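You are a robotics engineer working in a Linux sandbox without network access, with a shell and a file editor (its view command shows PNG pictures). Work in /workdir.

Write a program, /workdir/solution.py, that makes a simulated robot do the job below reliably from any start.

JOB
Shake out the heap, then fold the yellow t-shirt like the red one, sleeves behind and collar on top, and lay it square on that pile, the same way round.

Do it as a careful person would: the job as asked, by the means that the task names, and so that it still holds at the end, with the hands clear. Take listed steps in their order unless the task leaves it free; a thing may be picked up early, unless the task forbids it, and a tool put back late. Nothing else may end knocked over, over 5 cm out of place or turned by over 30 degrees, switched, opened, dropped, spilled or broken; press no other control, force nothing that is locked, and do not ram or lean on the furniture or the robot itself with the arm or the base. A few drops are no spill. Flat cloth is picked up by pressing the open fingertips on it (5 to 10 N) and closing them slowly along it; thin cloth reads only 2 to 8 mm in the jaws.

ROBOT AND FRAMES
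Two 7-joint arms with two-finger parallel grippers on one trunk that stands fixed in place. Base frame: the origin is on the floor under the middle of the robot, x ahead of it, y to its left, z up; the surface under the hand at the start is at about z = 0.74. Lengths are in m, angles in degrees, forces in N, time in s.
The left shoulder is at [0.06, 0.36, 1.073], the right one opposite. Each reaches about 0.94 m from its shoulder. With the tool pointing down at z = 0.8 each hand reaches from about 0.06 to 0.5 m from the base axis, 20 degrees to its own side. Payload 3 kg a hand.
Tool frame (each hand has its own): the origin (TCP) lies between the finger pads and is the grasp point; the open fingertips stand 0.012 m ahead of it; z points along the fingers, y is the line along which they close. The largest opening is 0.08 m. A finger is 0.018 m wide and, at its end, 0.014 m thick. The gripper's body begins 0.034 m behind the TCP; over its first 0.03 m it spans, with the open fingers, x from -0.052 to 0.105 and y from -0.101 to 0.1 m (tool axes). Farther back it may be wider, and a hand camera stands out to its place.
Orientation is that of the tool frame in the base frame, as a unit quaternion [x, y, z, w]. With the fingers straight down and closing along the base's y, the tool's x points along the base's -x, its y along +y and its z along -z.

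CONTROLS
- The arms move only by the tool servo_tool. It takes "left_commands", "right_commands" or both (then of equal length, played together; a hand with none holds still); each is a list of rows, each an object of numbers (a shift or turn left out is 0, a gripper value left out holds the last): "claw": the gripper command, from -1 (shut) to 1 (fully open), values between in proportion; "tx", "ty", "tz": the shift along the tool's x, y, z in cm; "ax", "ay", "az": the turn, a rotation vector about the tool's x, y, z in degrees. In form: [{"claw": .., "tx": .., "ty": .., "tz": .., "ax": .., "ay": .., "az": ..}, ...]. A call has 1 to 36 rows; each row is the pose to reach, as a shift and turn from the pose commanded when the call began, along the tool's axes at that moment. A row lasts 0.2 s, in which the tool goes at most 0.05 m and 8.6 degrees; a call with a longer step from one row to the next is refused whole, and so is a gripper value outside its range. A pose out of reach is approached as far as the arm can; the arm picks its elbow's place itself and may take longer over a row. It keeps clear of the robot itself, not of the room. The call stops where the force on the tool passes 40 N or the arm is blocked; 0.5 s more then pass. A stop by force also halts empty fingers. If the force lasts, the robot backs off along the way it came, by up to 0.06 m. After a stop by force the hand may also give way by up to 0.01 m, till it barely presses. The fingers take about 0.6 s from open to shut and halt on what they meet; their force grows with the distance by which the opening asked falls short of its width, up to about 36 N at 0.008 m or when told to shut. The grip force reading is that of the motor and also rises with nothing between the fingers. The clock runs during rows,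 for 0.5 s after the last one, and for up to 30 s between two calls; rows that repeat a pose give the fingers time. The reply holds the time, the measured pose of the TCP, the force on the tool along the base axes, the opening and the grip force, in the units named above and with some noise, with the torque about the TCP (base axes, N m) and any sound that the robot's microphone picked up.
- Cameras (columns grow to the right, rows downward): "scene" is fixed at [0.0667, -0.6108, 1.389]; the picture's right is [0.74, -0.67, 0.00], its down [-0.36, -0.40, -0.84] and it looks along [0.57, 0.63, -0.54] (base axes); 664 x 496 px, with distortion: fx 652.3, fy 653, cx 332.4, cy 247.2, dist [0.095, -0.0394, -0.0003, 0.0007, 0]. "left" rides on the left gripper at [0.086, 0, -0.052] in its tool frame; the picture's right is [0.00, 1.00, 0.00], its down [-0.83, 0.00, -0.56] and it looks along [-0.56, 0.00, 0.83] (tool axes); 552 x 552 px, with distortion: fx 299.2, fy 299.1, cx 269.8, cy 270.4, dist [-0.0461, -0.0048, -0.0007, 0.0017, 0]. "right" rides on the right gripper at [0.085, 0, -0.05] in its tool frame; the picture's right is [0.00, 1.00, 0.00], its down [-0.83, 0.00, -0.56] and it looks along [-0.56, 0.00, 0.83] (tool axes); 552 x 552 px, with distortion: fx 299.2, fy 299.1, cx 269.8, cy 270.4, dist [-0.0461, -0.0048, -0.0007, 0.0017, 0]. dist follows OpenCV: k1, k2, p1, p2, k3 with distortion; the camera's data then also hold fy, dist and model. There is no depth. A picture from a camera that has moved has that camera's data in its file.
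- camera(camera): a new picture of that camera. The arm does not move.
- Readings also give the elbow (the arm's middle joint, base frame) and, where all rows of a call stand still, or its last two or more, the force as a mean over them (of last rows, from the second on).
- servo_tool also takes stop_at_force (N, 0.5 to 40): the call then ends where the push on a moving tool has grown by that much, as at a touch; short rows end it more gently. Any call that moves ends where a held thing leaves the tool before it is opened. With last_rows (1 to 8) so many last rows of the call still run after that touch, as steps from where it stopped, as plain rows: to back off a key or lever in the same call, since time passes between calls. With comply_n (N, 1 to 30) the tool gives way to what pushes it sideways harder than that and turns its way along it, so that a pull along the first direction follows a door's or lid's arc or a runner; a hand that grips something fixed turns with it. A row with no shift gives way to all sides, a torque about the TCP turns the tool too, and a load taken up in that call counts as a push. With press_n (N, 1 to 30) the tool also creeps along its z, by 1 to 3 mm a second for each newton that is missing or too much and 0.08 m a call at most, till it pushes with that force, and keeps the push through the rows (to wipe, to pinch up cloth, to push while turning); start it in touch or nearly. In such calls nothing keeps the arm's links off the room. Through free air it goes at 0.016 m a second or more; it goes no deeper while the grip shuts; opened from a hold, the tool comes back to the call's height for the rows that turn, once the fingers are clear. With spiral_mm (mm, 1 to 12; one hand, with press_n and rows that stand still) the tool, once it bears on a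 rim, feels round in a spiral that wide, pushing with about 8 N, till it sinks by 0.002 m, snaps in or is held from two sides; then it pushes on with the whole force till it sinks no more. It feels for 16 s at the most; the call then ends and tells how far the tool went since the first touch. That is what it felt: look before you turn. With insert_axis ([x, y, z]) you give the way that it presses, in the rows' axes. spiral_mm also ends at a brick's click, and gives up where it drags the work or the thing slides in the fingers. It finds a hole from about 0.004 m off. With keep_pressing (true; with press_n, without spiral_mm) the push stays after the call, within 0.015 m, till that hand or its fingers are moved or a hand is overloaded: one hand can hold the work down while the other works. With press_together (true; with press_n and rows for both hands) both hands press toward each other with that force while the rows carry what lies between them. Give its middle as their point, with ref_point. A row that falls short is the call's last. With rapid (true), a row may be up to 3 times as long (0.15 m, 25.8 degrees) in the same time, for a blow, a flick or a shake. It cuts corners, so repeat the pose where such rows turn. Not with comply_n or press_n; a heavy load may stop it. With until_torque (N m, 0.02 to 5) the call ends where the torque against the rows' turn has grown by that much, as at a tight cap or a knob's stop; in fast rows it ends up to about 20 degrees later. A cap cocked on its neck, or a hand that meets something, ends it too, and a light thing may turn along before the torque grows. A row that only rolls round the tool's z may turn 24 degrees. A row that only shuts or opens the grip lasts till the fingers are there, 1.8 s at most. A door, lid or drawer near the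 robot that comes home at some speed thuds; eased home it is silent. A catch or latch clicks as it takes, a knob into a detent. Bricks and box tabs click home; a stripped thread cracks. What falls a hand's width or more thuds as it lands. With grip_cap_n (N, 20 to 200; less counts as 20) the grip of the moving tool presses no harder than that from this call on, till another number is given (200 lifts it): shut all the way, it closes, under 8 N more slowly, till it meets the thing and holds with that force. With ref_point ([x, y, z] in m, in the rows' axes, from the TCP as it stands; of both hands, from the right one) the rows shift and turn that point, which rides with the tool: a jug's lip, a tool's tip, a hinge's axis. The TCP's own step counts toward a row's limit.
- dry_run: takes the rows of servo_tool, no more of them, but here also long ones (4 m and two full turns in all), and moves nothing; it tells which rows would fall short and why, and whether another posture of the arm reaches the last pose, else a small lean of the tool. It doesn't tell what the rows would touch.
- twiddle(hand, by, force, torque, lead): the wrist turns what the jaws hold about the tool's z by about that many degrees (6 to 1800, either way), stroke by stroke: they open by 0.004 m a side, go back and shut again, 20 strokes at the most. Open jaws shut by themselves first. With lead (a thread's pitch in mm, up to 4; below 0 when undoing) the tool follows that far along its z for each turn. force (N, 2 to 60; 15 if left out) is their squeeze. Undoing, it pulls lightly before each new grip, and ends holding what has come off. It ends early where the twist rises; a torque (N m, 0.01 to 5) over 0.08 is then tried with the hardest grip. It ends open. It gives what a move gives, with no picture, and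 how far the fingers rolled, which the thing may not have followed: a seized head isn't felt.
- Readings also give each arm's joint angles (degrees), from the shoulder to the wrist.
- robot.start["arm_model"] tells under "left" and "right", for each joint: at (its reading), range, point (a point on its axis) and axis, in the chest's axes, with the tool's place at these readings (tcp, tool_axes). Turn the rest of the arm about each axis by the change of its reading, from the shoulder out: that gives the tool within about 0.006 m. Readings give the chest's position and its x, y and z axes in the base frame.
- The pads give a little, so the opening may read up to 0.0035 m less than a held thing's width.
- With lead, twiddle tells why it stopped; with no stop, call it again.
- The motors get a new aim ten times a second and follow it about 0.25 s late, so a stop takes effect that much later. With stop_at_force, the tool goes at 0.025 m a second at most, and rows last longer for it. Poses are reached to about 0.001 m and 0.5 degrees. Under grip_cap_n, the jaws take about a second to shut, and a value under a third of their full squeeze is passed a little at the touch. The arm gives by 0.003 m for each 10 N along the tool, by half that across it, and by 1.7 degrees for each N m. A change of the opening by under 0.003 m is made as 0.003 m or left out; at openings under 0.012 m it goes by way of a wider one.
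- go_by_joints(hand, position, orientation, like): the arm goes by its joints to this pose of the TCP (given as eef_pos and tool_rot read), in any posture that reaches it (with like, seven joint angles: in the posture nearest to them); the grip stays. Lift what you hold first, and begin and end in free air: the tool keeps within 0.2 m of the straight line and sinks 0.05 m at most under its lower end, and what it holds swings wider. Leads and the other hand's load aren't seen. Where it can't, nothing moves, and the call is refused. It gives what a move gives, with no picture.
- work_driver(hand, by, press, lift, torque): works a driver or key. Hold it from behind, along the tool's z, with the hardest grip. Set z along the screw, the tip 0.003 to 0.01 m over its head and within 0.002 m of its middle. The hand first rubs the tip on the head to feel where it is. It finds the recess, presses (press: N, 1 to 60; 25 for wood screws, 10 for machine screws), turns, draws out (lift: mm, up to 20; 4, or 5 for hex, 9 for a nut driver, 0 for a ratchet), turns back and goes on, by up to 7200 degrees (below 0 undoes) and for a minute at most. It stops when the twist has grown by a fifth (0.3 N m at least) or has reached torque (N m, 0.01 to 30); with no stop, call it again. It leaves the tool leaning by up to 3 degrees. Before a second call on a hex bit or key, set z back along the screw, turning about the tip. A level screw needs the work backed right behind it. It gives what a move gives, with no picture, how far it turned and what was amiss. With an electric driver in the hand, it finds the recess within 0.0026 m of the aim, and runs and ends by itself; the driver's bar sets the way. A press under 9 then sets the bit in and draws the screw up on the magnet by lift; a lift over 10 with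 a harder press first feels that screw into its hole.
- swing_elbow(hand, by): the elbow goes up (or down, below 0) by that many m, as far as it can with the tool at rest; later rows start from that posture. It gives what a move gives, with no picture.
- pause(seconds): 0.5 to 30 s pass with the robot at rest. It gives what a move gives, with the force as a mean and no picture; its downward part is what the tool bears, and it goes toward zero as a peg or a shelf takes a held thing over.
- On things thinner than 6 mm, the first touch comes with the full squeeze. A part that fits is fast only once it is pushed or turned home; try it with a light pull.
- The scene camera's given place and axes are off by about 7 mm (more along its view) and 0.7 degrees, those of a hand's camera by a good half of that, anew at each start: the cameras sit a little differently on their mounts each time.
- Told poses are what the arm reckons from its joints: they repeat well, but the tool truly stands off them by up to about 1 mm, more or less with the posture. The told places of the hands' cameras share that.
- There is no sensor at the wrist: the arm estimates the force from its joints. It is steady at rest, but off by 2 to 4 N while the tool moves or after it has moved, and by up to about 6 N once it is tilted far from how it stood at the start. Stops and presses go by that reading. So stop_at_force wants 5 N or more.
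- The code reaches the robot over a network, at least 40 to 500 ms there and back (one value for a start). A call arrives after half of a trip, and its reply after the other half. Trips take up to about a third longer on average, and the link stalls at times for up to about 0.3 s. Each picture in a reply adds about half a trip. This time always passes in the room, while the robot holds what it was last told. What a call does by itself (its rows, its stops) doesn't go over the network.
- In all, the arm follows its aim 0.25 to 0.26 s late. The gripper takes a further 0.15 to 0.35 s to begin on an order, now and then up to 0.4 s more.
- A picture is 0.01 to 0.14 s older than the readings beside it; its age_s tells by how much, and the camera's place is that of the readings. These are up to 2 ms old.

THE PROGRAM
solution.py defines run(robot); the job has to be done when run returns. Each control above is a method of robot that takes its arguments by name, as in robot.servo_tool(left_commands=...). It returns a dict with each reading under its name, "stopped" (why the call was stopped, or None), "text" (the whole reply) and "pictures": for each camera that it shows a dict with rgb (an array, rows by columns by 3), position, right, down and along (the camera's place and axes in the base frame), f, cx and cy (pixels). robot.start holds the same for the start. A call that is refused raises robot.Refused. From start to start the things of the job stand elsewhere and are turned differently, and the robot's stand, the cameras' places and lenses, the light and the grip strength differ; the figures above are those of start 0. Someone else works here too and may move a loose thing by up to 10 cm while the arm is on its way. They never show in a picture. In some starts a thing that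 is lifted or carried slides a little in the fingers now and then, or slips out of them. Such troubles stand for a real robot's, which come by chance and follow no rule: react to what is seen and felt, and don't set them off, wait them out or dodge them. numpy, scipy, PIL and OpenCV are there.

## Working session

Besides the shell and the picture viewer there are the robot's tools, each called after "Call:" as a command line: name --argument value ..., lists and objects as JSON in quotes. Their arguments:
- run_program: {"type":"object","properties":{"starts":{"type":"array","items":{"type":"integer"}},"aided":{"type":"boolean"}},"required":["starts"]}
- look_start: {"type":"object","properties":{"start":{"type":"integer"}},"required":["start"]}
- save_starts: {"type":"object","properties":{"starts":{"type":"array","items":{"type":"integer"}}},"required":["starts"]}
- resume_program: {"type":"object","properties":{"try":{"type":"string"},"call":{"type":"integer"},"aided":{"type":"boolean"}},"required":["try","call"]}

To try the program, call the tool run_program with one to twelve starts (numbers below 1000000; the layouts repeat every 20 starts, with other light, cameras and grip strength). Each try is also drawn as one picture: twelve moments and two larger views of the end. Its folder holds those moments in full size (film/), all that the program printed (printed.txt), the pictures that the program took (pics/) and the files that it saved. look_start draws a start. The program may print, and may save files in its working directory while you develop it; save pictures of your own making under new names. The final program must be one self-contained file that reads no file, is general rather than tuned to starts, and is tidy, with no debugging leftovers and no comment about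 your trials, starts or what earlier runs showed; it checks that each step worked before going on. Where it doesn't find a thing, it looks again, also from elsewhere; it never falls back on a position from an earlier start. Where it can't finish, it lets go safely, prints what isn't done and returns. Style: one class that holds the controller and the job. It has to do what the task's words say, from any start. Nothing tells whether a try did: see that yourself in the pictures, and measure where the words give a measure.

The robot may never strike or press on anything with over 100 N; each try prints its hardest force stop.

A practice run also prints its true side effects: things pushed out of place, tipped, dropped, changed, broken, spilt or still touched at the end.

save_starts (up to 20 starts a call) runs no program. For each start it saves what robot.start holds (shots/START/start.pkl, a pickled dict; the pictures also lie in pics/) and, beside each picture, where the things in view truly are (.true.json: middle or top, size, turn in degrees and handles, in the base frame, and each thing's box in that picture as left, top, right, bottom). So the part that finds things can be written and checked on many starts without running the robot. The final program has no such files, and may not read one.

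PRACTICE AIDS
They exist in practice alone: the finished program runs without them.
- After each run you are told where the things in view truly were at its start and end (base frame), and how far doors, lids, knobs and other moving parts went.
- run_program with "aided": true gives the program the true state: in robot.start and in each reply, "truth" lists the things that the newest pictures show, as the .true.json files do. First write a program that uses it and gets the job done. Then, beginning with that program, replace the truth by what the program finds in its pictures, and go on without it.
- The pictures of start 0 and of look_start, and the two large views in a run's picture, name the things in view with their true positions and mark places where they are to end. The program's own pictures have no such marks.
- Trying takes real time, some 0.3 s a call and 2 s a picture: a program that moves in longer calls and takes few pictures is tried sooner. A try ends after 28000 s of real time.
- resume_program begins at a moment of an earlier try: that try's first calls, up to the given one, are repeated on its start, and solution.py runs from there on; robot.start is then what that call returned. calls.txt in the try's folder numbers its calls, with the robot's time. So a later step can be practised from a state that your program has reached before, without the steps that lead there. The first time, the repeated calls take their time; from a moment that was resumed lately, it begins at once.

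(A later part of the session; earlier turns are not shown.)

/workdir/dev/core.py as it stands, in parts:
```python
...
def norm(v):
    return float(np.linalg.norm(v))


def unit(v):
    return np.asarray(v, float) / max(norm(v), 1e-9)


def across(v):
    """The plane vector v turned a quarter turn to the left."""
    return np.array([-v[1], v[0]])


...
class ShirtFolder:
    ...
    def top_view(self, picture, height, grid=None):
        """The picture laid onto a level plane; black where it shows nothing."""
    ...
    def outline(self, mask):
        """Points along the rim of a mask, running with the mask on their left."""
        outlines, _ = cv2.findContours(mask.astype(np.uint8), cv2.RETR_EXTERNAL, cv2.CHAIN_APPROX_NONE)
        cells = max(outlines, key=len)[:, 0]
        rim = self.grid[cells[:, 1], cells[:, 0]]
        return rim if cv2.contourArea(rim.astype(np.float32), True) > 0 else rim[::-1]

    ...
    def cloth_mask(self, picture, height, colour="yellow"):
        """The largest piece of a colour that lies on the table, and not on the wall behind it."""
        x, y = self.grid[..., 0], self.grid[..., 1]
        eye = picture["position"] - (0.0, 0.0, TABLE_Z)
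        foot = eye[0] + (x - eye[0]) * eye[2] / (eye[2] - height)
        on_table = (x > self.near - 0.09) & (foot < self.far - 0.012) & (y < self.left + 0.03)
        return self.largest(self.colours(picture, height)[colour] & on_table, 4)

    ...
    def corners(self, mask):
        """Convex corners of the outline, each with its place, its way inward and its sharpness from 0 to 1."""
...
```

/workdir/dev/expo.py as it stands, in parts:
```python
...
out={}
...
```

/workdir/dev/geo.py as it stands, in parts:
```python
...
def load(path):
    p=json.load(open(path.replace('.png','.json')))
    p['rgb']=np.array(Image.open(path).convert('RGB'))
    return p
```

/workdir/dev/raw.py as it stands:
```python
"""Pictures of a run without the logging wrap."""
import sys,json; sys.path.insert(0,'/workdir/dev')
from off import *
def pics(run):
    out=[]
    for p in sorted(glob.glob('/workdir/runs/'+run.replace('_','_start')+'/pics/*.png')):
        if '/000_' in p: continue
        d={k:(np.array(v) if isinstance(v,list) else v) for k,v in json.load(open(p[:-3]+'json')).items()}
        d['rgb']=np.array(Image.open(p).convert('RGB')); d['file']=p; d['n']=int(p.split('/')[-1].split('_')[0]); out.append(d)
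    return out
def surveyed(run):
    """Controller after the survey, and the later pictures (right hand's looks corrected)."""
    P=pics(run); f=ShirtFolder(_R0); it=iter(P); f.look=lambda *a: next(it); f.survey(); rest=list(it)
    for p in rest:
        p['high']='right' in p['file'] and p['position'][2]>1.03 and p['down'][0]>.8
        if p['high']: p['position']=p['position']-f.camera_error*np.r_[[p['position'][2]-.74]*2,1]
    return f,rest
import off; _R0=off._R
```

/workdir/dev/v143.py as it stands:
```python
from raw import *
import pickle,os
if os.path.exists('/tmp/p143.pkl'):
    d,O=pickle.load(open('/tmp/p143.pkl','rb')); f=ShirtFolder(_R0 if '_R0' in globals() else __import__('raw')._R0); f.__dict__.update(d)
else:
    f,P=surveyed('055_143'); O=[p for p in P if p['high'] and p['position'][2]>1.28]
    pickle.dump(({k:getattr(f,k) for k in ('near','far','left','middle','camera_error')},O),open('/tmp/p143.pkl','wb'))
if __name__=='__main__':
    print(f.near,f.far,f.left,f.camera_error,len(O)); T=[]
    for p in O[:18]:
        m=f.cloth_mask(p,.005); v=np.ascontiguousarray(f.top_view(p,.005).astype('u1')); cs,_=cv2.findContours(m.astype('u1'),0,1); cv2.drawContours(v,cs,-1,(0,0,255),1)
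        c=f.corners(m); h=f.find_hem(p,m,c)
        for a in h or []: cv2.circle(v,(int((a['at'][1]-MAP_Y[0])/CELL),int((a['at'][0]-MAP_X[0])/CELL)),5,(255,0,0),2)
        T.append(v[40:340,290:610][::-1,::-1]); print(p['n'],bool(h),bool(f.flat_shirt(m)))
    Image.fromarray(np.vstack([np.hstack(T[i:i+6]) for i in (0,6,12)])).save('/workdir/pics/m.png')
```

View /workdir/pics/m.png

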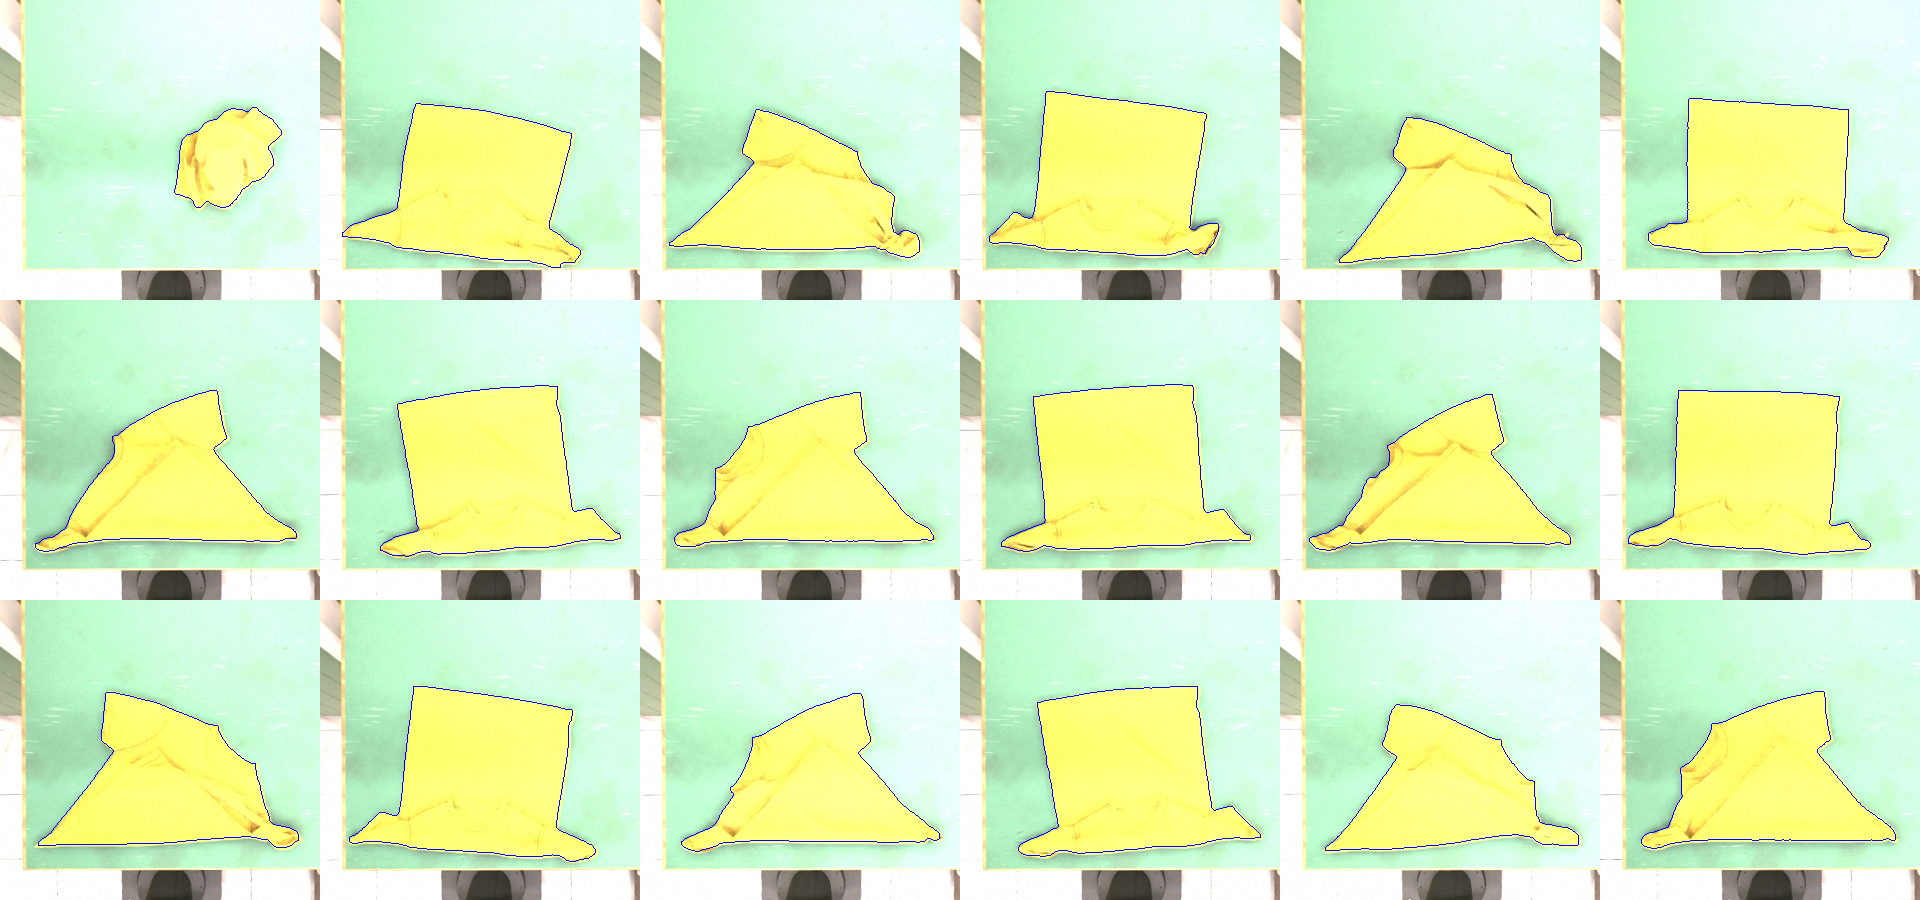

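```bash
cd /workdir/dev; cat expo.py | head -30; cat > w143.py <<'E'
from v143 import *
import core
O.sort(key=lambda p:p['n'])
def scores(p,m,c,fn):
    def seam(picture,line,depths,height):
        along=np.gradient(line,axis=0); normal=across(along.T).T/(np.linalg.norm(along,axis=1,keepdims=True)+1e-9)
        depth=np.arange(depths[0]-.004,depths[1]+.0045,.001); band=f.top_view(picture,height,line[:,None]+normal[:,None]*depth[:,None])
        parts=np.array([part.mean(0) for part in np.array_split(fn(band),7)])
        return float(np.median((np.minimum(parts[:,:-8],parts[:,8:])-parts[:,4:-4]).max(1)))
    rim=f.outline(m); out=[]
    for a in c:
        for b in c:
            edge=np.roll(rim,-a['index'],0)[:(b['index']-a['index'])%len(rim)+1]; chord=b['at']-a['at']
            if .25<norm(chord)<.36 and np.abs((edge-a['at'])@across(unit(chord))).max()<.03:
                line=gaussian_filter1d(edge,4,axis=0,mode='nearest')[10:-10]
                out.append((round(1000*norm(chord)),round(100*min(a['sharp'],b['sharp'])),[round(1000*seam(p,line,(.008,.023),.005)) for fn in FN]))
    return out
FN=[lambda b:np.log(b[...,1]+5),lambda b:np.log(b[...,2]+60)]
for p in O[:24]:
    m=f.cloth_mask(p,.005); c=f.corners(m)
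    print(p['n'],[[(x[0],x[1],x[2][0]) for x in scores(p,m,c,fn)] for fn in FN])
E
timeout 120 python w143.py; python - <<'E'
import pickle,numpy as np
d=pickle.load(open('/workdir/dev/expo.pkl','rb')); print(type(d), (list(d.items())[:3] if isinstance(d,dict) else d[:3]))
E
```

```text
"""Colours of mat / red / yellow in the start pictures of every start seen."""
import sys,glob,json,re,pickle; sys.path.insert(0,'/workdir/dev')
import numpy as np
from PIL import Image
D={}
for d in sorted(glob.glob('/workdir/runs/*_start*'))+sorted(glob.glob('/workdir/shots/*')):
    k=int(re.findall(r'\d+',d)[-1])
    if k in D or not glob.glob(d+'/pics/000_right.png'): continue
    if json.load(open(d+'/pics/000_right.json'))['position'][2]<1.05: continue
    D[k]=d
def proj(c,p):
    o=np.array(p)-c['position']; z=o@c['along']; return int(c['f']*(o@c['right'])/z+c['cx']),int(c['f']*(o@c['down'])/z+c['cy'])
out={}
for k,d in sorted(D.items()):
    T={t['name']:t for cam in ('scene','right') for t in json.load(open(f'/workdir/shots/{k%20}/pics/000_{cam}.true.json'))['things']}
    row={}
    for cam in ('right','left','scene'):
        c=json.load(open(d+f'/pics/000_{cam}.json')); im=np.array(Image.open(d+f'/pics/000_{cam}.png').convert('RGB'))
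        y=np.array(T['yellow t-shirt']['centre']); r=np.array(T['folded red t-shirt']['centre'])+[0,0.03,0.011]
        for nm,p in dict(yel=y+[0,0,.04],red=r,mat=[0.66,-0.33 if cam!='left' else 0.08,.74]).items():
            u,v=proj(c,p)
            if 8<u<im.shape[1]-8 and 8<v<im.shape[0]-8: row[cam,nm]=np.median(im[v-8:v+9,u-8:u+9].reshape(-1,3),0)
    out[k]=row
pickle.dump((D,out),open('/workdir/dev/expo.pkl','wb'))
print(len(out))
for cam in ('right','left','scene'):
    L=sorted((r[cam,'mat'].sum(),k) for k,r in out.items() if (cam,'mat') in r)
    print(cam)
    for _,k in L[:6]+L[len(L)//2:len(L)//2+1]+L[-12:]: print(' ',k,*[f'{nm} {out[k].get((cam,nm))}' for nm in ('mat','red','yel')])
14 [[], []]
33 [[(316, 62, 2)], [(316, 62, 20)]]
51 [[], []]
67 [[(323, 68, 2)], [(323, 68, 23)]]
82 [[(252, 52, 4)], [(252, 52, 16)]]
97 [[(319, 68, 2)], [(319, 68, 23)]]
113 [[], []]
128 [[(322, 65, 2)], [(322, 65, 23)]]
143 [[(319, 45, 2)], [(319, 45, 4)]]
156 [[(322, 68, 2)], [(322, 68, 25)]]
172 [[], []]
186 [[(321, 65, 2)], [(321, 65, 23)]]
200 [[], []]
213 [[(321, 68, 2)], [(321, 68, 26)]]
227 [[], []]
241 [[(320, 65, 3)], [(320, 65, 21)]]
255 [[(318, 46, 1)], [(318, 46, 3)]]
269 [[(322, 68, 2)], [(322, 68, 23)]]
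283 [[], []]
296 [[(323, 65, 2), (355, 25, 1)], [(323, 65, 25), (355, 25, 2)]]
311 [[], []]
325 [[(292, 42, 1)], [(292, 42, 6)]]
340 [[(320, 68, 2)], [(320, 68, 26)]]
352 [[], []]
<class 'tuple'> ({1: '/workdir/runs/002_start1', 0: '/workdir/runs/003_start0', 16: '/workdir/runs/004_start16', 2: '/workdir/runs/004_start2', 5: '/workdir/runs/004_start5', 10: '/workdir/runs/005_start10', 11: '/workdir/runs/005_start11', 3: '/workdir/runs/005_start3', 4: '/workdir/runs/005_start4', 6: '/workdir/runs/005_start6', 7: '/workdir/runs/005_start7', 8: '/workdir/runs/005_start8', 9: '/workdir/runs/005_start9', 17: '/workdir/runs/007_start17', 19: '/workdir/runs/007_start19', 15: '/workdir/runs/018_start15', 20: '/workdir/runs/020_start20', 21: '/workdir/runs/020_start21', 22: '/workdir/runs/020_start22', 23: '/workdir/runs/020_start23', 25: '/workdir/runs/020_start25', 27: '/workdir/runs/020_start27', 28: '/workdir/runs/020_start28', 30: '/workdir/runs/020_start30', 34: '/workdir/runs/020_start34', 35: '/workdir/runs/020_start35', 37: '/workdir/runs/020_start37', 39: '/workdir/runs/020_start39', 24: '/workdir/runs/023_start24', 26: '/workdir/runs/026_start26', 29: '/workdir/runs/026_start29', 31: '/workdir/runs/026_start31', 32: '/workdir/runs/026_start32', 36: '/workdir/runs/026_start36', 38: '/workdir/runs/026_start38', 40: '/workdir/runs/027_start40', 41: '/workdir/runs/027_start41', 44: '/workdir/runs/027_start44', 45: '/workdir/runs/027_start45', 47: '/workdir/runs/027_start47', 48: '/workdir/runs/027_start48', 53: '/workdir/runs/027_start53', 54: '/workdir/runs/027_start54', 55: '/workdir/runs/027_start55', 56: '/workdir/runs/027_start56', 57: '/workdir/runs/027_start57', 59: '/workdir/runs/027_start59', 62: '/workdir/runs/029_start62', 63: '/workdir/runs/029_start63', 66: '/workdir/runs/029_start66',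 68: '/workdir/runs/029_start68', 69: '/workdir/runs/029_start69', 70: '/workdir/runs/029_start70', 71: '/workdir/runs/029_start71', 72: '/workdir/runs/029_start72', 74: '/workdir/runs/029_start74', 75: '/workdir/runs/029_start75', 78: '/workdir/runs/029_start78', 79: '/workdir/runs/029_start79', 65: '/workdir/runs/036_start65', 67: '/workdir/runs/036_start67', 85: '/workdir/runs/036_start85', 87: '/workdir/runs/036_start87', 88: '/workdir/runs/036_start88', 90: '/workdir/runs/036_start90', 91: '/workdir/runs/036_start91', 92: '/workdir/runs/036_start92', 95: '/workdir/runs/036_start95', 96: '/workdir/runs/036_start96', 98: '/workdir/runs/036_start98', 99: '/workdir/runs/036_start99', 100: '/workdir/runs/037_start100', 101: '/workdir/runs/037_start101', 102: '/workdir/runs/037_start102', 103: '/workdir/runs/037_start103', 104: '/workdir/runs/037_start104', 105: '/workdir/runs/037_start105', 106: '/workdir/runs/037_start106', 107: '/workdir/runs/037_start107', 108: '/workdir/runs/037_start108', 109: '/workdir/runs/037_start109', 110: '/workdir/runs/037_start110', 111: '/workdir/runs/037_start111', 112: '/workdir/runs/042_start112', 113: '/workdir/runs/042_start113', 114: '/workdir/runs/042_start114', 115: '/workdir/runs/042_start115', 116: '/workdir/runs/042_start116', 117: '/workdir/runs/042_start117', 118: '/workdir/runs/042_start118', 119: '/workdir/runs/042_start119', 120: '/workdir/runs/042_start120', 121: '/workdir/runs/042_start121', 122: '/workdir/runs/042_start122', 123: '/workdir/runs/042_start123', 1000: '/workdir/runs/044_start1000', 1001: '/workdir/runs/044_start1001', 1002: '/workdir/runs/044_start1002', 1003: '/workdir/runs/044_start1003', 1004: '/workdir/runs/044_start1004', 1005: '/workdir/runs/044_start1005', 1006: '/workdir/runs/044_start1006', 1007: '/workdir/runs/044_start1007',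 1008: '/workdir/runs/044_start1008', 1009: '/workdir/runs/044_start1009', 1010: '/workdir/runs/044_start1010', 1011: '/workdir/runs/044_start1011', 1012: '/workdir/runs/045_start1012', 1013: '/workdir/runs/045_start1013', 1014: '/workdir/runs/045_start1014', 1015: '/workdir/runs/045_start1015', 1016: '/workdir/runs/045_start1016', 1017: '/workdir/runs/045_start1017', 1018: '/workdir/runs/045_start1018', 1019: '/workdir/runs/045_start1019', 1037: '/workdir/runs/045_start1037', 1057: '/workdir/runs/045_start1057', 124: '/workdir/runs/047_start124', 125: '/workdir/runs/047_start125', 126: '/workdir/runs/047_start126', 127: '/workdir/runs/047_start127', 128: '/workdir/runs/047_start128', 129: '/workdir/runs/047_start129', 130: '/workdir/runs/047_start130', 131: '/workdir/runs/047_start131', 132: '/workdir/runs/047_start132', 133: '/workdir/runs/047_start133', 134: '/workdir/runs/047_start134', 137: '/workdir/runs/047_start137', 135: '/workdir/runs/048_start135', 136: '/workdir/runs/048_start136', 138: '/workdir/runs/048_start138', 139: '/workdir/runs/048_start139', 140: '/workdir/runs/048_start140', 141: '/workdir/runs/048_start141', 142: '/workdir/runs/048_start142', 143: '/workdir/runs/048_start143', 144: '/workdir/runs/048_start144', 145: '/workdir/runs/048_start145', 146: '/workdir/runs/048_start146', 147: '/workdir/runs/048_start147', 12: '/workdir/shots/12', 13: '/workdir/shots/13', 14: '/workdir/shots/14', 18: '/workdir/shots/18', 2000: '/workdir/shots/2000', 2001: '/workdir/shots/2001', 2002: '/workdir/shots/2002', 2003: '/workdir/shots/2003', 2004: '/workdir/shots/2004', 2005: '/workdir/shots/2005', 2006: '/workdir/shots/2006', 2007: '/workdir/shots/2007', 2008: '/workdir/shots/2008', 2009: '/workdir/shots/2009', 2010: '/workdir/shots/2010', 2011: '/workdir/shots/2011',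 2012: '/workdir/shots/2012', 2013: '/workdir/shots/2013', 2014: '/workdir/shots/2014', 2015: '/workdir/shots/2015', 2016: '/workdir/shots/2016', 2017: '/workdir/shots/2017', 2018: '/workdir/shots/2018'}, {0: {('right', 'yel'): array([255., 235.,  92.]), ('right', 'red'): array([222.,  99.,  78.]), ('right', 'mat'): array([138., 192., 151.]), ('left', 'yel'): array([244., 203.,  87.]), ('left', 'mat'): array([112., 149., 113.]), ('scene', 'yel'): array([243., 202.,  83.]), ('scene', 'mat'): array([139., 190., 154.])}, 1: {('right', 'yel'): array([208., 163.,  55.]), ('right', 'red'): array([167.,  70.,  53.]), ('right', 'mat'): array([101., 139., 111.]), ('left', 'yel'): array([253., 213.,  90.]), ('left', 'mat'): array([107., 148., 115.]), ('scene', 'yel'): array([233., 190.,  69.]), ('scene', 'mat'): array([ 98., 143., 108.])}, 2: {('right', 'yel'): array([179., 138.,  44.]), ('right', 'red'): array([159.,  67.,  52.]), ('right', 'mat'): array([ 87., 122.,  96.]), ('left', 'mat'): array([ 91., 132., 102.]), ('scene', 'yel'): array([223., 184.,  70.]), ('scene', 'red'): array([150.,  68.,  55.]), ('scene', 'mat'): array([ 75., 108.,  89.])}, 3: {('right', 'red'): array([183.,  77.,  56.]), ('right', 'mat'): array([131., 180., 141.]), ('left', 'yel'): array([255., 247., 107.]), ('left', 'mat'): array([121., 167., 131.]), ('scene', 'yel'): array([224., 180.,  66.]), ('scene', 'mat'): array([121., 173., 137.])}, 4: {('right', 'yel'): array([167., 130.,  42.]), ('right', 'red'): array([154.,  64.,  47.]), ('right', 'mat'): array([106., 148., 114.]), ('left', 'yel'): array([227., 198.,  90.]), ('left', 'mat'): array([108., 151., 116.]), ('scene', 'yel'): array([236., 192.,  73.]), ('scene', 'mat'): array([117., 159., 121.])}, 5: {('right', 'yel'): array([255., 236., 108.]),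 ('right', 'red'): array([182.,  82.,  69.]), ('right', 'mat'): array([120., 173., 147.]), ('left', 'mat'): array([ 81., 111.,  87.]), ('scene', 'yel'): array([254., 223., 112.]), ('scene', 'mat'): array([122., 168., 142.])}, 6: {('right', 'red'): array([172.,  72.,  53.]), ('right', 'mat'): array([122., 169., 131.]), ('left', 'mat'): array([113., 147., 113.]), ('scene', 'yel'): array([252., 211.,  80.]), ('scene', 'mat'): array([148., 197., 154.])}, 7: {('right', 'yel'): array([244., 199.,  79.]), ('right', 'red'): array([200.,  86.,  69.]), ('right', 'mat'): array([109., 149., 115.]), ('left', 'yel'): array([254., 207.,  76.]), ('left', 'mat'): array([102., 134.,  99.]), ('scene', 'yel'): array([170., 130.,  39.])}, 8: {('right', 'red'): array([165.,  67.,  46.]), ('right', 'mat'): array([125., 172., 133.]), ('left', 'yel'): array([239., 193.,  67.]), ('left', 'mat'): array([ 86., 118.,  84.]), ('scene', 'yel'): array([224., 180.,  62.])}, 9: {('right', 'yel'): array([212., 178.,  65.]), ('right', 'red'): array([171.,  80.,  67.]), ('right', 'mat'): array([105., 159., 133.]), ('left', 'yel'): array([254., 222.,  96.]), ('left', 'mat'): array([100., 145., 117.]), ('scene', 'yel'): array([192., 163.,  62.]), ('scene', 'mat'): array([ 87., 131., 110.])}, 10: {('right', 'yel'): array([240., 221., 106.]), ('right', 'red'): array([150.,  65.,  52.]), ('right', 'mat'): array([ 89., 128., 103.]), ('left', 'yel'): array([254., 217.,  91.]), ('left', 'mat'): array([126., 172., 138.]), ('scene', 'yel'): array([212., 167.,  60.]), ('scene', 'mat'): array([48., 62., 35.])}, 11: {('right', 'yel'): array([239., 206.,  87.]), ('right', 'red'): array([181.,  82.,  65.]), ('right', 'mat'): array([104., 146., 111.]), ('left', 'mat'): array([71., 97., 70.]), ('scene', 'yel'): array([251.,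 217.,  93.]), ('scene', 'mat'): array([109., 155., 122.])}, 12: {('right', 'yel'): array([255., 227., 106.]), ('right', 'red'): array([156.,  63.,  45.]), ('right', 'mat'): array([112., 153., 117.]), ('left', 'mat'): array([100., 137., 102.]), ('scene', 'yel'): array([208., 169.,  61.]), ('scene', 'red'): array([122.,  53.,  40.]), ('scene', 'mat'): array([ 85., 122.,  94.])}, 13: {('right', 'yel'): array([182., 148.,  52.]), ('right', 'red'): array([176.,  79.,  62.]), ('right', 'mat'): array([ 85., 123.,  96.]), ('left', 'yel'): array([255., 255., 131.]), ('left', 'mat'): array([147., 204., 161.]), ('scene', 'yel'): array([254., 221.,  86.])}, 14: {('right', 'yel'): array([196., 157.,  54.]), ('right', 'red'): array([199.,  91.,  68.]), ('right', 'mat'): array([119., 170., 130.]), ('left', 'yel'): array([254., 227., 101.]), ('left', 'mat'): array([107., 151., 114.]), ('scene', 'yel'): array([224., 180.,  64.])}, 15: {('right', 'yel'): array([227., 191.,  78.]), ('right', 'red'): array([190.,  84.,  67.]), ('right', 'mat'): array([101., 142., 110.]), ('left', 'yel'): array([252., 209.,  80.]), ('left', 'mat'): array([ 98., 139., 102.]), ('scene', 'yel'): array([255., 217.,  85.]), ('scene', 'mat'): array([114., 157., 121.])}, 16: {('right', 'yel'): array([249., 213.,  94.]), ('right', 'red'): array([162.,  68.,  52.]), ('right', 'mat'): array([113., 158., 124.]), ('left', 'yel'): array([243., 207.,  80.]), ('left', 'mat'): array([110., 158., 118.]), ('scene', 'yel'): array([234., 207., 102.]), ('scene', 'mat'): array([109., 152., 120.])}, 17: {('right', 'yel'): array([191., 154.,  57.]), ('right', 'red'): array([182.,  82.,  69.]), ('right', 'mat'): array([ 97., 135., 109.]), ('left', 'yel'): array([224., 190.,  82.]), ('left', 'mat'): array([100., 140., 111.]), ('scene',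 'yel'): array([230., 192.,  75.])}, 18: {('right', 'red'): array([146.,  64.,  51.]), ('right', 'mat'): array([ 88., 130., 103.]), ('left', 'yel'): array([241., 205.,  82.]), ('left', 'mat'): array([ 97., 144., 116.]), ('scene', 'yel'): array([244., 207.,  92.]), ('scene', 'mat'): array([108., 156., 130.])}, 19: {('right', 'yel'): array([255., 227., 100.]), ('right', 'red'): array([222.,  97.,  77.]), ('right', 'mat'): array([128., 169., 131.]), ('left', 'yel'): array([249., 205.,  80.]), ('left', 'mat'): array([108., 148., 114.]), ('scene', 'yel'): array([227., 179.,  65.]), ('scene', 'red'): array([172.,  77.,  62.]), ('scene', 'mat'): array([ 96., 132., 101.])}, 20: {('right', 'yel'): array([227., 183.,  71.]), ('right', 'red'): array([251., 117.,  99.]), ('right', 'mat'): array([134., 190., 156.]), ('left', 'mat'): array([ 91., 133., 109.]), ('scene', 'yel'): array([255., 247., 142.]), ('scene', 'red'): array([226., 126., 112.]), ('scene', 'mat'): array([113., 158., 136.])}, 21: {('right', 'yel'): array([208., 167.,  69.]), ('right', 'red'): array([206.,  94.,  79.]), ('right', 'mat'): array([ 92., 131., 107.]), ('left', 'yel'): array([255., 255., 122.]), ('left', 'mat'): array([136., 189., 150.]), ('scene', 'yel'): array([246., 199.,  74.]), ('scene', 'mat'): array([124., 172., 136.])}, 22: {('right', 'yel'): array([213., 167.,  59.]), ('right', 'red'): array([192.,  84.,  67.]), ('right', 'mat'): array([102., 142., 113.]), ('left', 'yel'): array([255., 253., 122.]), ('left', 'mat'): array([133., 177., 136.]), ('scene', 'yel'): array([227., 185.,  74.]), ('scene', 'mat'): array([118., 157., 122.])}, 23: {('right', 'red'): array([167.,  67.,  48.]), ('right', 'mat'): array([128., 174., 134.]), ('left', 'mat'): array([103., 138., 100.]), ('scene', 'yel'): array([207.,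 162.,  55.]), ('scene', 'mat'): array([107., 149., 112.])}, 24: {('right', 'red'): array([166.,  73.,  56.]), ('right', 'mat'): array([< truncated 25391 characters >, 'mat'): array([112., 167., 143.]), ('scene', 'yel'): array([255., 254., 112.])}, 137: {('right', 'yel'): array([255., 232.,  94.]), ('right', 'red'): array([229., 106.,  86.]), ('right', 'mat'): array([126., 174., 137.]), ('left', 'yel'): array([242., 209.,  92.]), ('left', 'mat'): array([105., 150., 118.]), ('scene', 'yel'): array([216., 173.,  57.])}, 138: {('right', 'red'): array([161.,  68.,  54.]), ('right', 'mat'): array([114., 162., 136.]), ('left', 'yel'): array([231., 205.,  87.]), ('left', 'mat'): array([ 93., 135., 106.]), ('scene', 'yel'): array([247., 217., 100.]), ('scene', 'mat'): array([111., 157., 127.])}, 139: {('right', 'yel'): array([253., 224., 105.]), ('right', 'red'): array([218., 103.,  85.]), ('right', 'mat'): array([123., 173., 139.]), ('left', 'mat'): array([103., 154., 125.]), ('scene', 'yel'): array([255., 245., 123.])}, 140: {('right', 'yel'): array([190., 153.,  55.]), ('right', 'red'): array([152.,  66.,  51.]), ('right', 'mat'): array([108., 155., 125.]), ('left', 'mat'): array([120., 169., 137.]), ('scene', 'yel'): array([217., 184.,  70.]), ('scene', 'red'): array([136.,  62.,  49.]), ('scene', 'mat'): array([ 91., 134., 106.])}, 141: {('right', 'yel'): array([181., 147.,  53.]), ('right', 'red'): array([148.,  68.,  53.]), ('right', 'mat'): array([ 89., 131., 104.]), ('left', 'yel'): array([255., 224.,  97.]), ('left', 'mat'): array([122., 168., 128.]), ('scene', 'yel'): array([228., 222., 123.]), ('scene', 'red'): array([196., 100.,  76.]), ('scene', 'mat'): array([33., 32., 22.])}, 142: {('right', 'yel'): array([150., 120.,  41.]), ('right', 'red'): array([161.,  71.,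  56.]), ('right', 'mat'): array([ 73., 104.,  79.]), ('left', 'mat'): array([111., 156., 121.]), ('scene', 'yel'): array([204., 161.,  55.])}, 143: {('right', 'yel'): array([255., 254., 105.]), ('right', 'mat'): array([218., 255., 241.]), ('left', 'mat'): array([ 99., 140., 116.]), ('scene', 'yel'): array([224., 183.,  71.]), ('scene', 'mat'): array([115., 159., 130.])}, 144: {('right', 'yel'): array([253., 209.,  81.]), ('right', 'red'): array([212.,  95.,  76.]), ('right', 'mat'): array([121., 166., 130.]), ('left', 'mat'): array([ 90., 132.,  99.]), ('scene', 'yel'): array([216., 172.,  58.])}, 145: {('right', 'red'): array([171.,  71.,  54.]), ('right', 'mat'): array([110., 150., 114.]), ('left', 'yel'): array([254., 214.,  82.]), ('left', 'mat'): array([103., 141., 108.]), ('scene', 'yel'): array([251., 215.,  95.]), ('scene', 'mat'): array([108., 149., 113.])}, 146: {('right', 'red'): array([156.,  64.,  47.]), ('right', 'mat'): array([119., 166., 133.]), ('left', 'mat'): array([59., 75., 50.]), ('scene', 'yel'): array([203., 144.,  47.])}, 147: {('right', 'yel'): array([240., 198.,  79.]), ('right', 'red'): array([205.,  89.,  69.]), ('right', 'mat'): array([110., 151., 112.]), ('left', 'yel'): array([206., 171.,  62.]), ('left', 'mat'): array([ 88., 125.,  93.]), ('scene', 'yel'): array([239., 215.,  95.]), ('scene', 'mat'): array([106., 155., 118.])}, 1000: {('right', 'red'): array([210.,  90.,  73.]), ('right', 'mat'): array([144., 197., 163.]), ('left', 'mat'): array([116., 171., 146.]), ('scene', 'yel'): array([235., 217., 107.]), ('scene', 'mat'): array([128., 185., 159.])}, 1001: {('right', 'yel'): array([180., 141.,  47.]), ('right', 'red'): array([177.,  77.,  60.]), ('right', 'mat'): array([ 92., 132., 101.]), ('left', 'mat'): array([113., 161., 128.]),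 ('scene', 'yel'): array([201., 164.,  59.]), ('scene', 'mat'): array([108., 155., 121.])}, 1002: {('right', 'red'): array([197.,  91.,  79.]), ('right', 'mat'): array([103., 152., 132.]), ('left', 'yel'): array([255., 254., 137.]), ('left', 'mat'): array([114., 165., 130.]), ('scene', 'yel'): array([228., 196.,  90.]), ('scene', 'mat'): array([130., 168., 150.])}, 1003: {('right', 'yel'): array([191., 144.,  48.]), ('right', 'red'): array([165.,  69.,  52.]), ('right', 'mat'): array([112., 151., 119.]), ('left', 'yel'): array([255., 237., 110.]), ('left', 'mat'): array([117., 154., 116.]), ('scene', 'yel'): array([239., 195.,  78.])}, 1004: {('right', 'yel'): array([188., 147.,  50.]), ('right', 'red'): array([183.,  81.,  64.]), ('right', 'mat'): array([102., 143., 108.]), ('left', 'yel'): array([228., 187.,  72.]), ('left', 'mat'): array([ 93., 130.,  98.]), ('scene', 'yel'): array([191., 159.,  56.])}, 1005: {('right', 'yel'): array([242., 230., 114.]), ('right', 'red'): array([145.,  67.,  54.]), ('right', 'mat'): array([118., 182., 161.]), ('left', 'mat'): array([60., 83., 59.]), ('scene', 'yel'): array([249., 206.,  83.]), ('scene', 'red'): array([185.,  94.,  80.]), ('scene', 'mat'): array([133., 184., 155.])}, 1006: {('right', 'yel'): array([218., 181.,  65.]), ('right', 'red'): array([177.,  81.,  64.]), ('right', 'mat'): array([111., 167., 135.]), ('left', 'yel'): array([240., 215.,  95.]), ('left', 'mat'): array([ 94., 139., 114.]), ('scene', 'yel'): array([171., 149.,  59.]), ('scene', 'mat'): array([ 89., 140., 119.])}, 1007: {('right', 'yel'): array([254., 220.,  91.]), ('right', 'red'): array([202.,  94.,  82.]), ('right', 'mat'): array([115., 168., 142.]), ('left', 'yel'): array([225., 198.,  81.]), ('left', 'mat'): array([ 93., 144., 121.]), ('scene', 'yel'):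 array([226., 196.,  84.]), ('scene', 'mat'): array([ 99., 148., 127.])}, 1008: {('right', 'red'): array([145.,  61.,  47.]), ('right', 'mat'): array([102., 146., 118.]), ('left', 'mat'): array([ 97., 141., 112.]), ('scene', 'yel'): array([255., 219.,  85.]), ('scene', 'mat'): array([116., 157., 122.])}, 1009: {('right', 'yel'): array([187., 159.,  61.]), ('right', 'red'): array([175.,  88.,  78.]), ('right', 'mat'): array([ 93., 146., 121.]), ('left', 'mat'): array([ 82., 122.,  98.]), ('scene', 'yel'): array([234., 194.,  75.]), ('scene', 'red'): array([182.,  97.,  82.]), ('scene', 'mat'): array([ 97., 140., 109.])}, 1010: {('right', 'red'): array([152.,  64.,  49.]), ('right', 'mat'): array([ 95., 130.,  95.]), ('left', 'yel'): array([223., 186.,  71.]), ('left', 'mat'): array([ 93., 129.,  98.]), ('scene', 'yel'): array([235., 195.,  78.]), ('scene', 'red'): array([177.,  90.,  74.]), ('scene', 'mat'): array([71., 96., 71.])}, 1011: {('right', 'yel'): array([238., 208.,  96.]), ('right', 'red'): array([150.,  60.,  42.]), ('right', 'mat'): array([119., 157., 118.]), ('left', 'yel'): array([255., 237., 118.]), ('left', 'mat'): array([131., 171., 130.]), ('scene', 'yel'): array([207., 176.,  74.])}, 1012: {('right', 'yel'): array([240., 209.,  94.]), ('right', 'red'): array([183.,  82.,  70.]), ('right', 'mat'): array([100., 144., 121.]), ('left', 'yel'): array([233., 194.,  78.]), ('left', 'mat'): array([102., 143., 117.]), ('scene', 'yel'): array([255., 235., 120.]), ('scene', 'mat'): array([119., 166., 143.])}, 1013: {('right', 'red'): array([201.,  90.,  70.]), ('right', 'mat'): array([131., 188., 151.]), ('left', 'mat'): array([113., 157., 125.]), ('scene', 'yel'): array([245., 202.,  73.]), ('scene', 'mat'): array([112., 161., 126.])}, 1014: {('right', 'yel'): array([241.,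 198.,  73.]), ('right', 'red'): array([174.,  79.,  63.]), ('right', 'mat'): array([104., 152., 123.]), ('left', 'yel'): array([246., 217.,  92.]), ('left', 'mat'): array([ 88., 129., 102.]), ('scene', 'yel'): array([199., 164.,  59.]), ('scene', 'mat'): array([ 88., 131., 105.])}, 1015: {('right', 'yel'): array([250., 222., 104.]), ('right', 'red'): array([176.,  76.,  56.]), ('right', 'mat'): array([128., 176., 135.]), ('left', 'yel'): array([255., 231., 105.]), ('left', 'mat'): array([114., 160., 119.]), ('scene', 'yel'): array([247., 220.,  97.]), ('scene', 'mat'): array([115., 164., 126.])}, 1016: {('right', 'yel'): array([219., 190.,  87.]), ('right', 'red'): array([181.,  79.,  65.]), ('right', 'mat'): array([107., 149., 121.]), ('left', 'yel'): array([228., 198.,  90.]), ('left', 'mat'): array([104., 144., 117.]), ('scene', 'yel'): array([255., 236., 131.]), ('scene', 'mat'): array([126., 176., 146.])}, 1017: {('right', 'yel'): array([234., 193.,  71.]), ('right', 'red'): array([162.,  69.,  51.]), ('right', 'mat'): array([122., 168., 135.]), ('left', 'mat'): array([113., 147., 110.]), ('scene', 'yel'): array([251., 217.,  92.]), ('scene', 'mat'): array([129., 178., 144.])}, 1018: {('right', 'yel'): array([240., 218., 104.]), ('right', 'red'): array([186.,  85.,  71.]), ('right', 'mat'): array([108., 156., 128.]), ('left', 'mat'): array([ 98., 135., 107.]), ('scene', 'yel'): array([254., 217.,  97.]), ('scene', 'mat'): array([116., 158., 123.])}, 1019: {('right', 'yel'): array([238., 199.,  82.]), ('right', 'red'): array([201.,  90.,  73.]), ('right', 'mat'): array([110., 152., 118.]), ('left', 'yel'): array([211., 178.,  66.]), ('left', 'mat'): array([106., 155., 126.]), ('scene', 'yel'): array([247., 216.,  98.])}, 1037: {('right', 'yel'): array([227., 207.,  86.]),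 ('right', 'red'): array([203., 102.,  88.]), ('right', 'mat'): array([111., 167., 141.]), ('left', 'yel'): array([255., 239., 105.]), ('left', 'mat'): array([118., 170., 139.]), ('scene', 'yel'): array([240., 198.,  76.])}, 1057: {('right', 'yel'): array([204., 157.,  60.]), ('right', 'red'): array([203.,  89.,  74.]), ('right', 'mat'): array([105., 143., 114.]), ('left', 'mat'): array([103., 149., 121.]), ('scene', 'yel'): array([202., 172.,  67.])}, 2000: {('right', 'yel'): array([209., 167.,  60.]), ('right', 'red'): array([202.,  92.,  74.]), ('right', 'mat'): array([119., 168., 134.]), ('left', 'yel'): array([255., 240., 117.]), ('left', 'mat'): array([124., 173., 134.]), ('scene', 'yel'): array([162., 126.,  39.]), ('scene', 'red'): array([243., 131., 107.]), ('scene', 'mat'): array([141., 190., 147.])}, 2001: {('right', 'yel'): array([173., 139.,  49.]), ('right', 'red'): array([144.,  62.,  50.]), ('right', 'mat'): array([ 80., 116.,  96.]), ('left', 'mat'): array([109., 148., 116.]), ('scene', 'yel'): array([186., 155.,  60.]), ('scene', 'mat'): array([ 69., 106.,  86.])}, 2002: {('right', 'yel'): array([222., 170.,  54.]), ('right', 'red'): array([190.,  79.,  59.]), ('right', 'mat'): array([ 98., 134., 101.]), ('left', 'mat'): array([73., 99., 72.]), ('scene', 'yel'): array([235., 199.,  93.]), ('scene', 'red'): array([174.,  85.,  67.]), ('scene', 'mat'): array([ 88., 118.,  91.])}, 2003: {('right', 'red'): array([170.,  71.,  56.]), ('right', 'mat'): array([111., 154., 122.]), ('left', 'mat'): array([ 91., 124.,  90.]), ('scene', 'yel'): array([209., 181.,  67.]), ('scene', 'mat'): array([107., 162., 129.])}, 2004: {('right', 'yel'): array([210., 168.,  65.]), ('right', 'red'): array([225., 105.,  87.]), ('right', 'mat'): array([120., 169., 136.]), ('left',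 'mat'): array([ 82., 115.,  85.]), ('scene', 'yel'): array([227., 184.,  65.])}, 2005: {('right', 'red'): array([154.,  72.,  61.]), ('right', 'mat'): array([103., 160., 137.]), ('left', 'mat'): array([ 85., 129., 107.]), ('scene', 'yel'): array([233., 204.,  89.]), ('scene', 'mat'): array([101., 150., 124.])}, 2006: {('right', 'red'): array([196.,  89.,  74.]), ('right', 'mat'): array([125., 181., 150.]), ('left', 'yel'): array([255., 237., 111.]), ('left', 'mat'): array([116., 164., 135.]), ('scene', 'yel'): array([248., 204.,  78.]), ('scene', 'mat'): array([118., 165., 134.])}, 2007: {('right', 'yel'): array([252., 219., 107.]), ('right', 'red'): array([231., 105.,  89.]), ('right', 'mat'): array([132., 174., 143.]), ('left', 'yel'): array([255., 230., 106.]), ('left', 'mat'): array([115., 162., 133.]), ('scene', 'yel'): array([255., 254., 132.]), ('scene', 'mat'): array([140., 198., 171.])}, 2008: {('right', 'yel'): array([247., 212.,  94.]), ('right', 'red'): array([150.,  60.,  42.]), ('right', 'mat'): array([119., 164., 132.]), ('left', 'yel'): array([255., 222.,  86.]), ('left', 'mat'): array([119., 170., 136.]), ('scene', 'yel'): array([232., 193.,  77.])}, 2009: {('right', 'yel'): array([181., 147.,  49.]), ('right', 'red'): array([161.,  74.,  60.]), ('right', 'mat'): array([ 98., 145., 117.]), ('left', 'yel'): array([255., 245., 109.]), ('left', 'mat'): array([109., 157., 121.]), ('scene', 'yel'): array([235., 197.,  77.]), ('scene', 'mat'): array([113., 162., 131.])}, 2010: {('right', 'yel'): array([255., 223.,  96.]), ('right', 'red'): array([217.,  97.,  78.]), ('right', 'mat'): array([100., 138., 107.]), ('left', 'yel'): array([255., 221.,  86.]), ('left', 'mat'): array([115., 158., 121.]), ('scene', 'yel'): array([237., 196.,  78.]), ('scene', 'mat'):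 array([ 89., 123.,  93.])}, 2011: {('right', 'yel'): array([255., 243., 122.]), ('right', 'red'): array([237., 115.,  92.]), ('right', 'mat'): array([136., 188., 145.]), ('left', 'yel'): array([254., 225., 101.]), ('left', 'mat'): array([110., 151., 113.]), ('scene', 'yel'): array([229., 181.,  64.]), ('scene', 'red'): array([210., 100.,  80.]), ('scene', 'mat'): array([116., 154., 117.])}, 2012: {('right', 'red'): array([216.,  93.,  72.]), ('right', 'mat'): array([132., 179., 142.]), ('left', 'yel'): array([241., 208.,  90.]), ('left', 'mat'): array([110., 148., 116.]), ('scene', 'yel'): array([251., 219., 104.]), ('scene', 'mat'): array([117., 159., 127.])}, 2013: {('right', 'yel'): array([210., 160.,  56.]), ('right', 'red'): array([165.,  67.,  49.]), ('right', 'mat'): array([109., 150., 117.]), ('left', 'yel'): array([235., 209., 101.]), ('left', 'mat'): array([ 88., 123.,  93.]), ('scene', 'yel'): array([255., 254., 129.]), ('scene', 'red'): array([230., 114.,  89.]), ('scene', 'mat'): array([152., 200., 159.])}, 2014: {('right', 'yel'): array([195., 153.,  53.]), ('right', 'red'): array([175.,  80.,  66.]), ('right', 'mat'): array([108., 152., 125.]), ('left', 'mat'): array([117., 158., 125.]), ('scene', 'yel'): array([251., 226., 114.]), ('scene', 'red'): array([180.,  89.,  74.]), ('scene', 'mat'): array([113., 160., 129.])}, 2015: {('right', 'yel'): array([241., 201.,  80.]), ('right', 'red'): array([192.,  83.,  63.]), ('right', 'mat'): array([115., 158., 117.]), ('left', 'yel'): array([243., 197.,  73.]), ('left', 'mat'): array([106., 144., 104.]), ('scene', 'yel'): array([252., 218., 105.]), ('scene', 'mat'): array([119., 158., 118.])}, 2016: {('right', 'yel'): array([255., 246., 125.]), ('right', 'red'): array([209., 104.,  92.]), ('right', 'mat'): array([113.,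 174., 150.]), ('left', 'yel'): array([245., 213.,  87.]), ('left', 'mat'): array([105., 153., 125.]), ('scene', 'yel'): array([254., 221.,  97.])}, 2017: {('right', 'yel'): array([238., 199.,  74.]), ('right', 'red'): array([206.,  93.,  75.]), ('right', 'mat'): array([113., 158., 123.]), ('left', 'yel'): array([251., 216.,  87.]), ('left', 'mat'): array([111., 160., 126.]), ('scene', 'yel'): array([226., 188.,  69.])}, 2018: {('right', 'red'): array([151.,  62.,  47.]), ('right', 'mat'): array([ 99., 137., 104.]), ('left', 'yel'): array([229., 194.,  77.]), ('left', 'mat'): array([ 96., 134., 101.]), ('scene', 'yel'): array([225., 184.,  68.]), ('scene', 'mat'): array([ 97., 139., 105.])}})
```

```bash
cd /workdir/dev; cat > g255.py <<'E'
import glob,json,re,numpy as np,cv2
from multiprocessing import Pool
def lane(d):
    out=[]
    for j in sorted(glob.glob(d+'/pics/*right.json'))[:60]:
        if '/000_' in j: continue
        c=json.load(open(j))
        if c['position'][2]<1.03 or c['down'][0]<.8: continue
        im=cv2.imread(j[:-4]+'png')[60:340:2,80:480:2].astype(float); b,g,r=np.moveaxis(im,-1,0)
        m=(r>.97*g)&(g-b>.45*r)&(g>.72*r)&(r>90)
        if m.sum()>1200: out.append((np.median(g[m]),np.percentile(g[m],90)))
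    return (d.split('/')[-1],*np.max(out,0)) if out else None
if __name__=='__main__':
    D=[d for r in ('026','027','029','036','037','042','047','048','055') for d in glob.glob(f'/workdir/runs/{r}_start*')]
    R=sorted(filter(None,Pool(2).map(lane,D)),key=lambda x:-x[1]); print(len(R))
    for x in R[:16]: print(x)
    print(np.percentile([x[1] for x in R],[5,25,50,75,90,95]))
E
timeout 150 python g255.py
```

```text
108
('055_start143', np.float64(255.0), np.float64(255.0))
('048_start143', np.float64(254.0), np.float64(255.0))
('026_start27', np.float64(250.0), np.float64(255.0))
('047_start137', np.float64(237.0), np.float64(254.0))
('047_start132', np.float64(231.0), np.float64(245.0))
('027_start59', np.float64(230.0), np.float64(251.0))
('037_start104', np.float64(228.0), np.float64(240.0))
('055_start153', np.float64(227.0), np.float64(240.0))
('036_start92', np.float64(225.0), np.float64(238.0))
('036_start65', np.float64(225.0), np.float64(254.0))
('026_start38', np.float64(223.0), np.float64(235.0))
('055_start157', np.float64(223.0), np.float64(247.0))
('047_start127', np.float64(221.0), np.float64(242.0))
('026_start36', np.float64(219.0), np.float64(235.0))
('055_start151', np.float64(219.0), np.float64(234.0))
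('037_start107', np.float64(218.0), np.float64(240.60000000000036))
[178.  191.  200.5 212.  223.  229.3]
```

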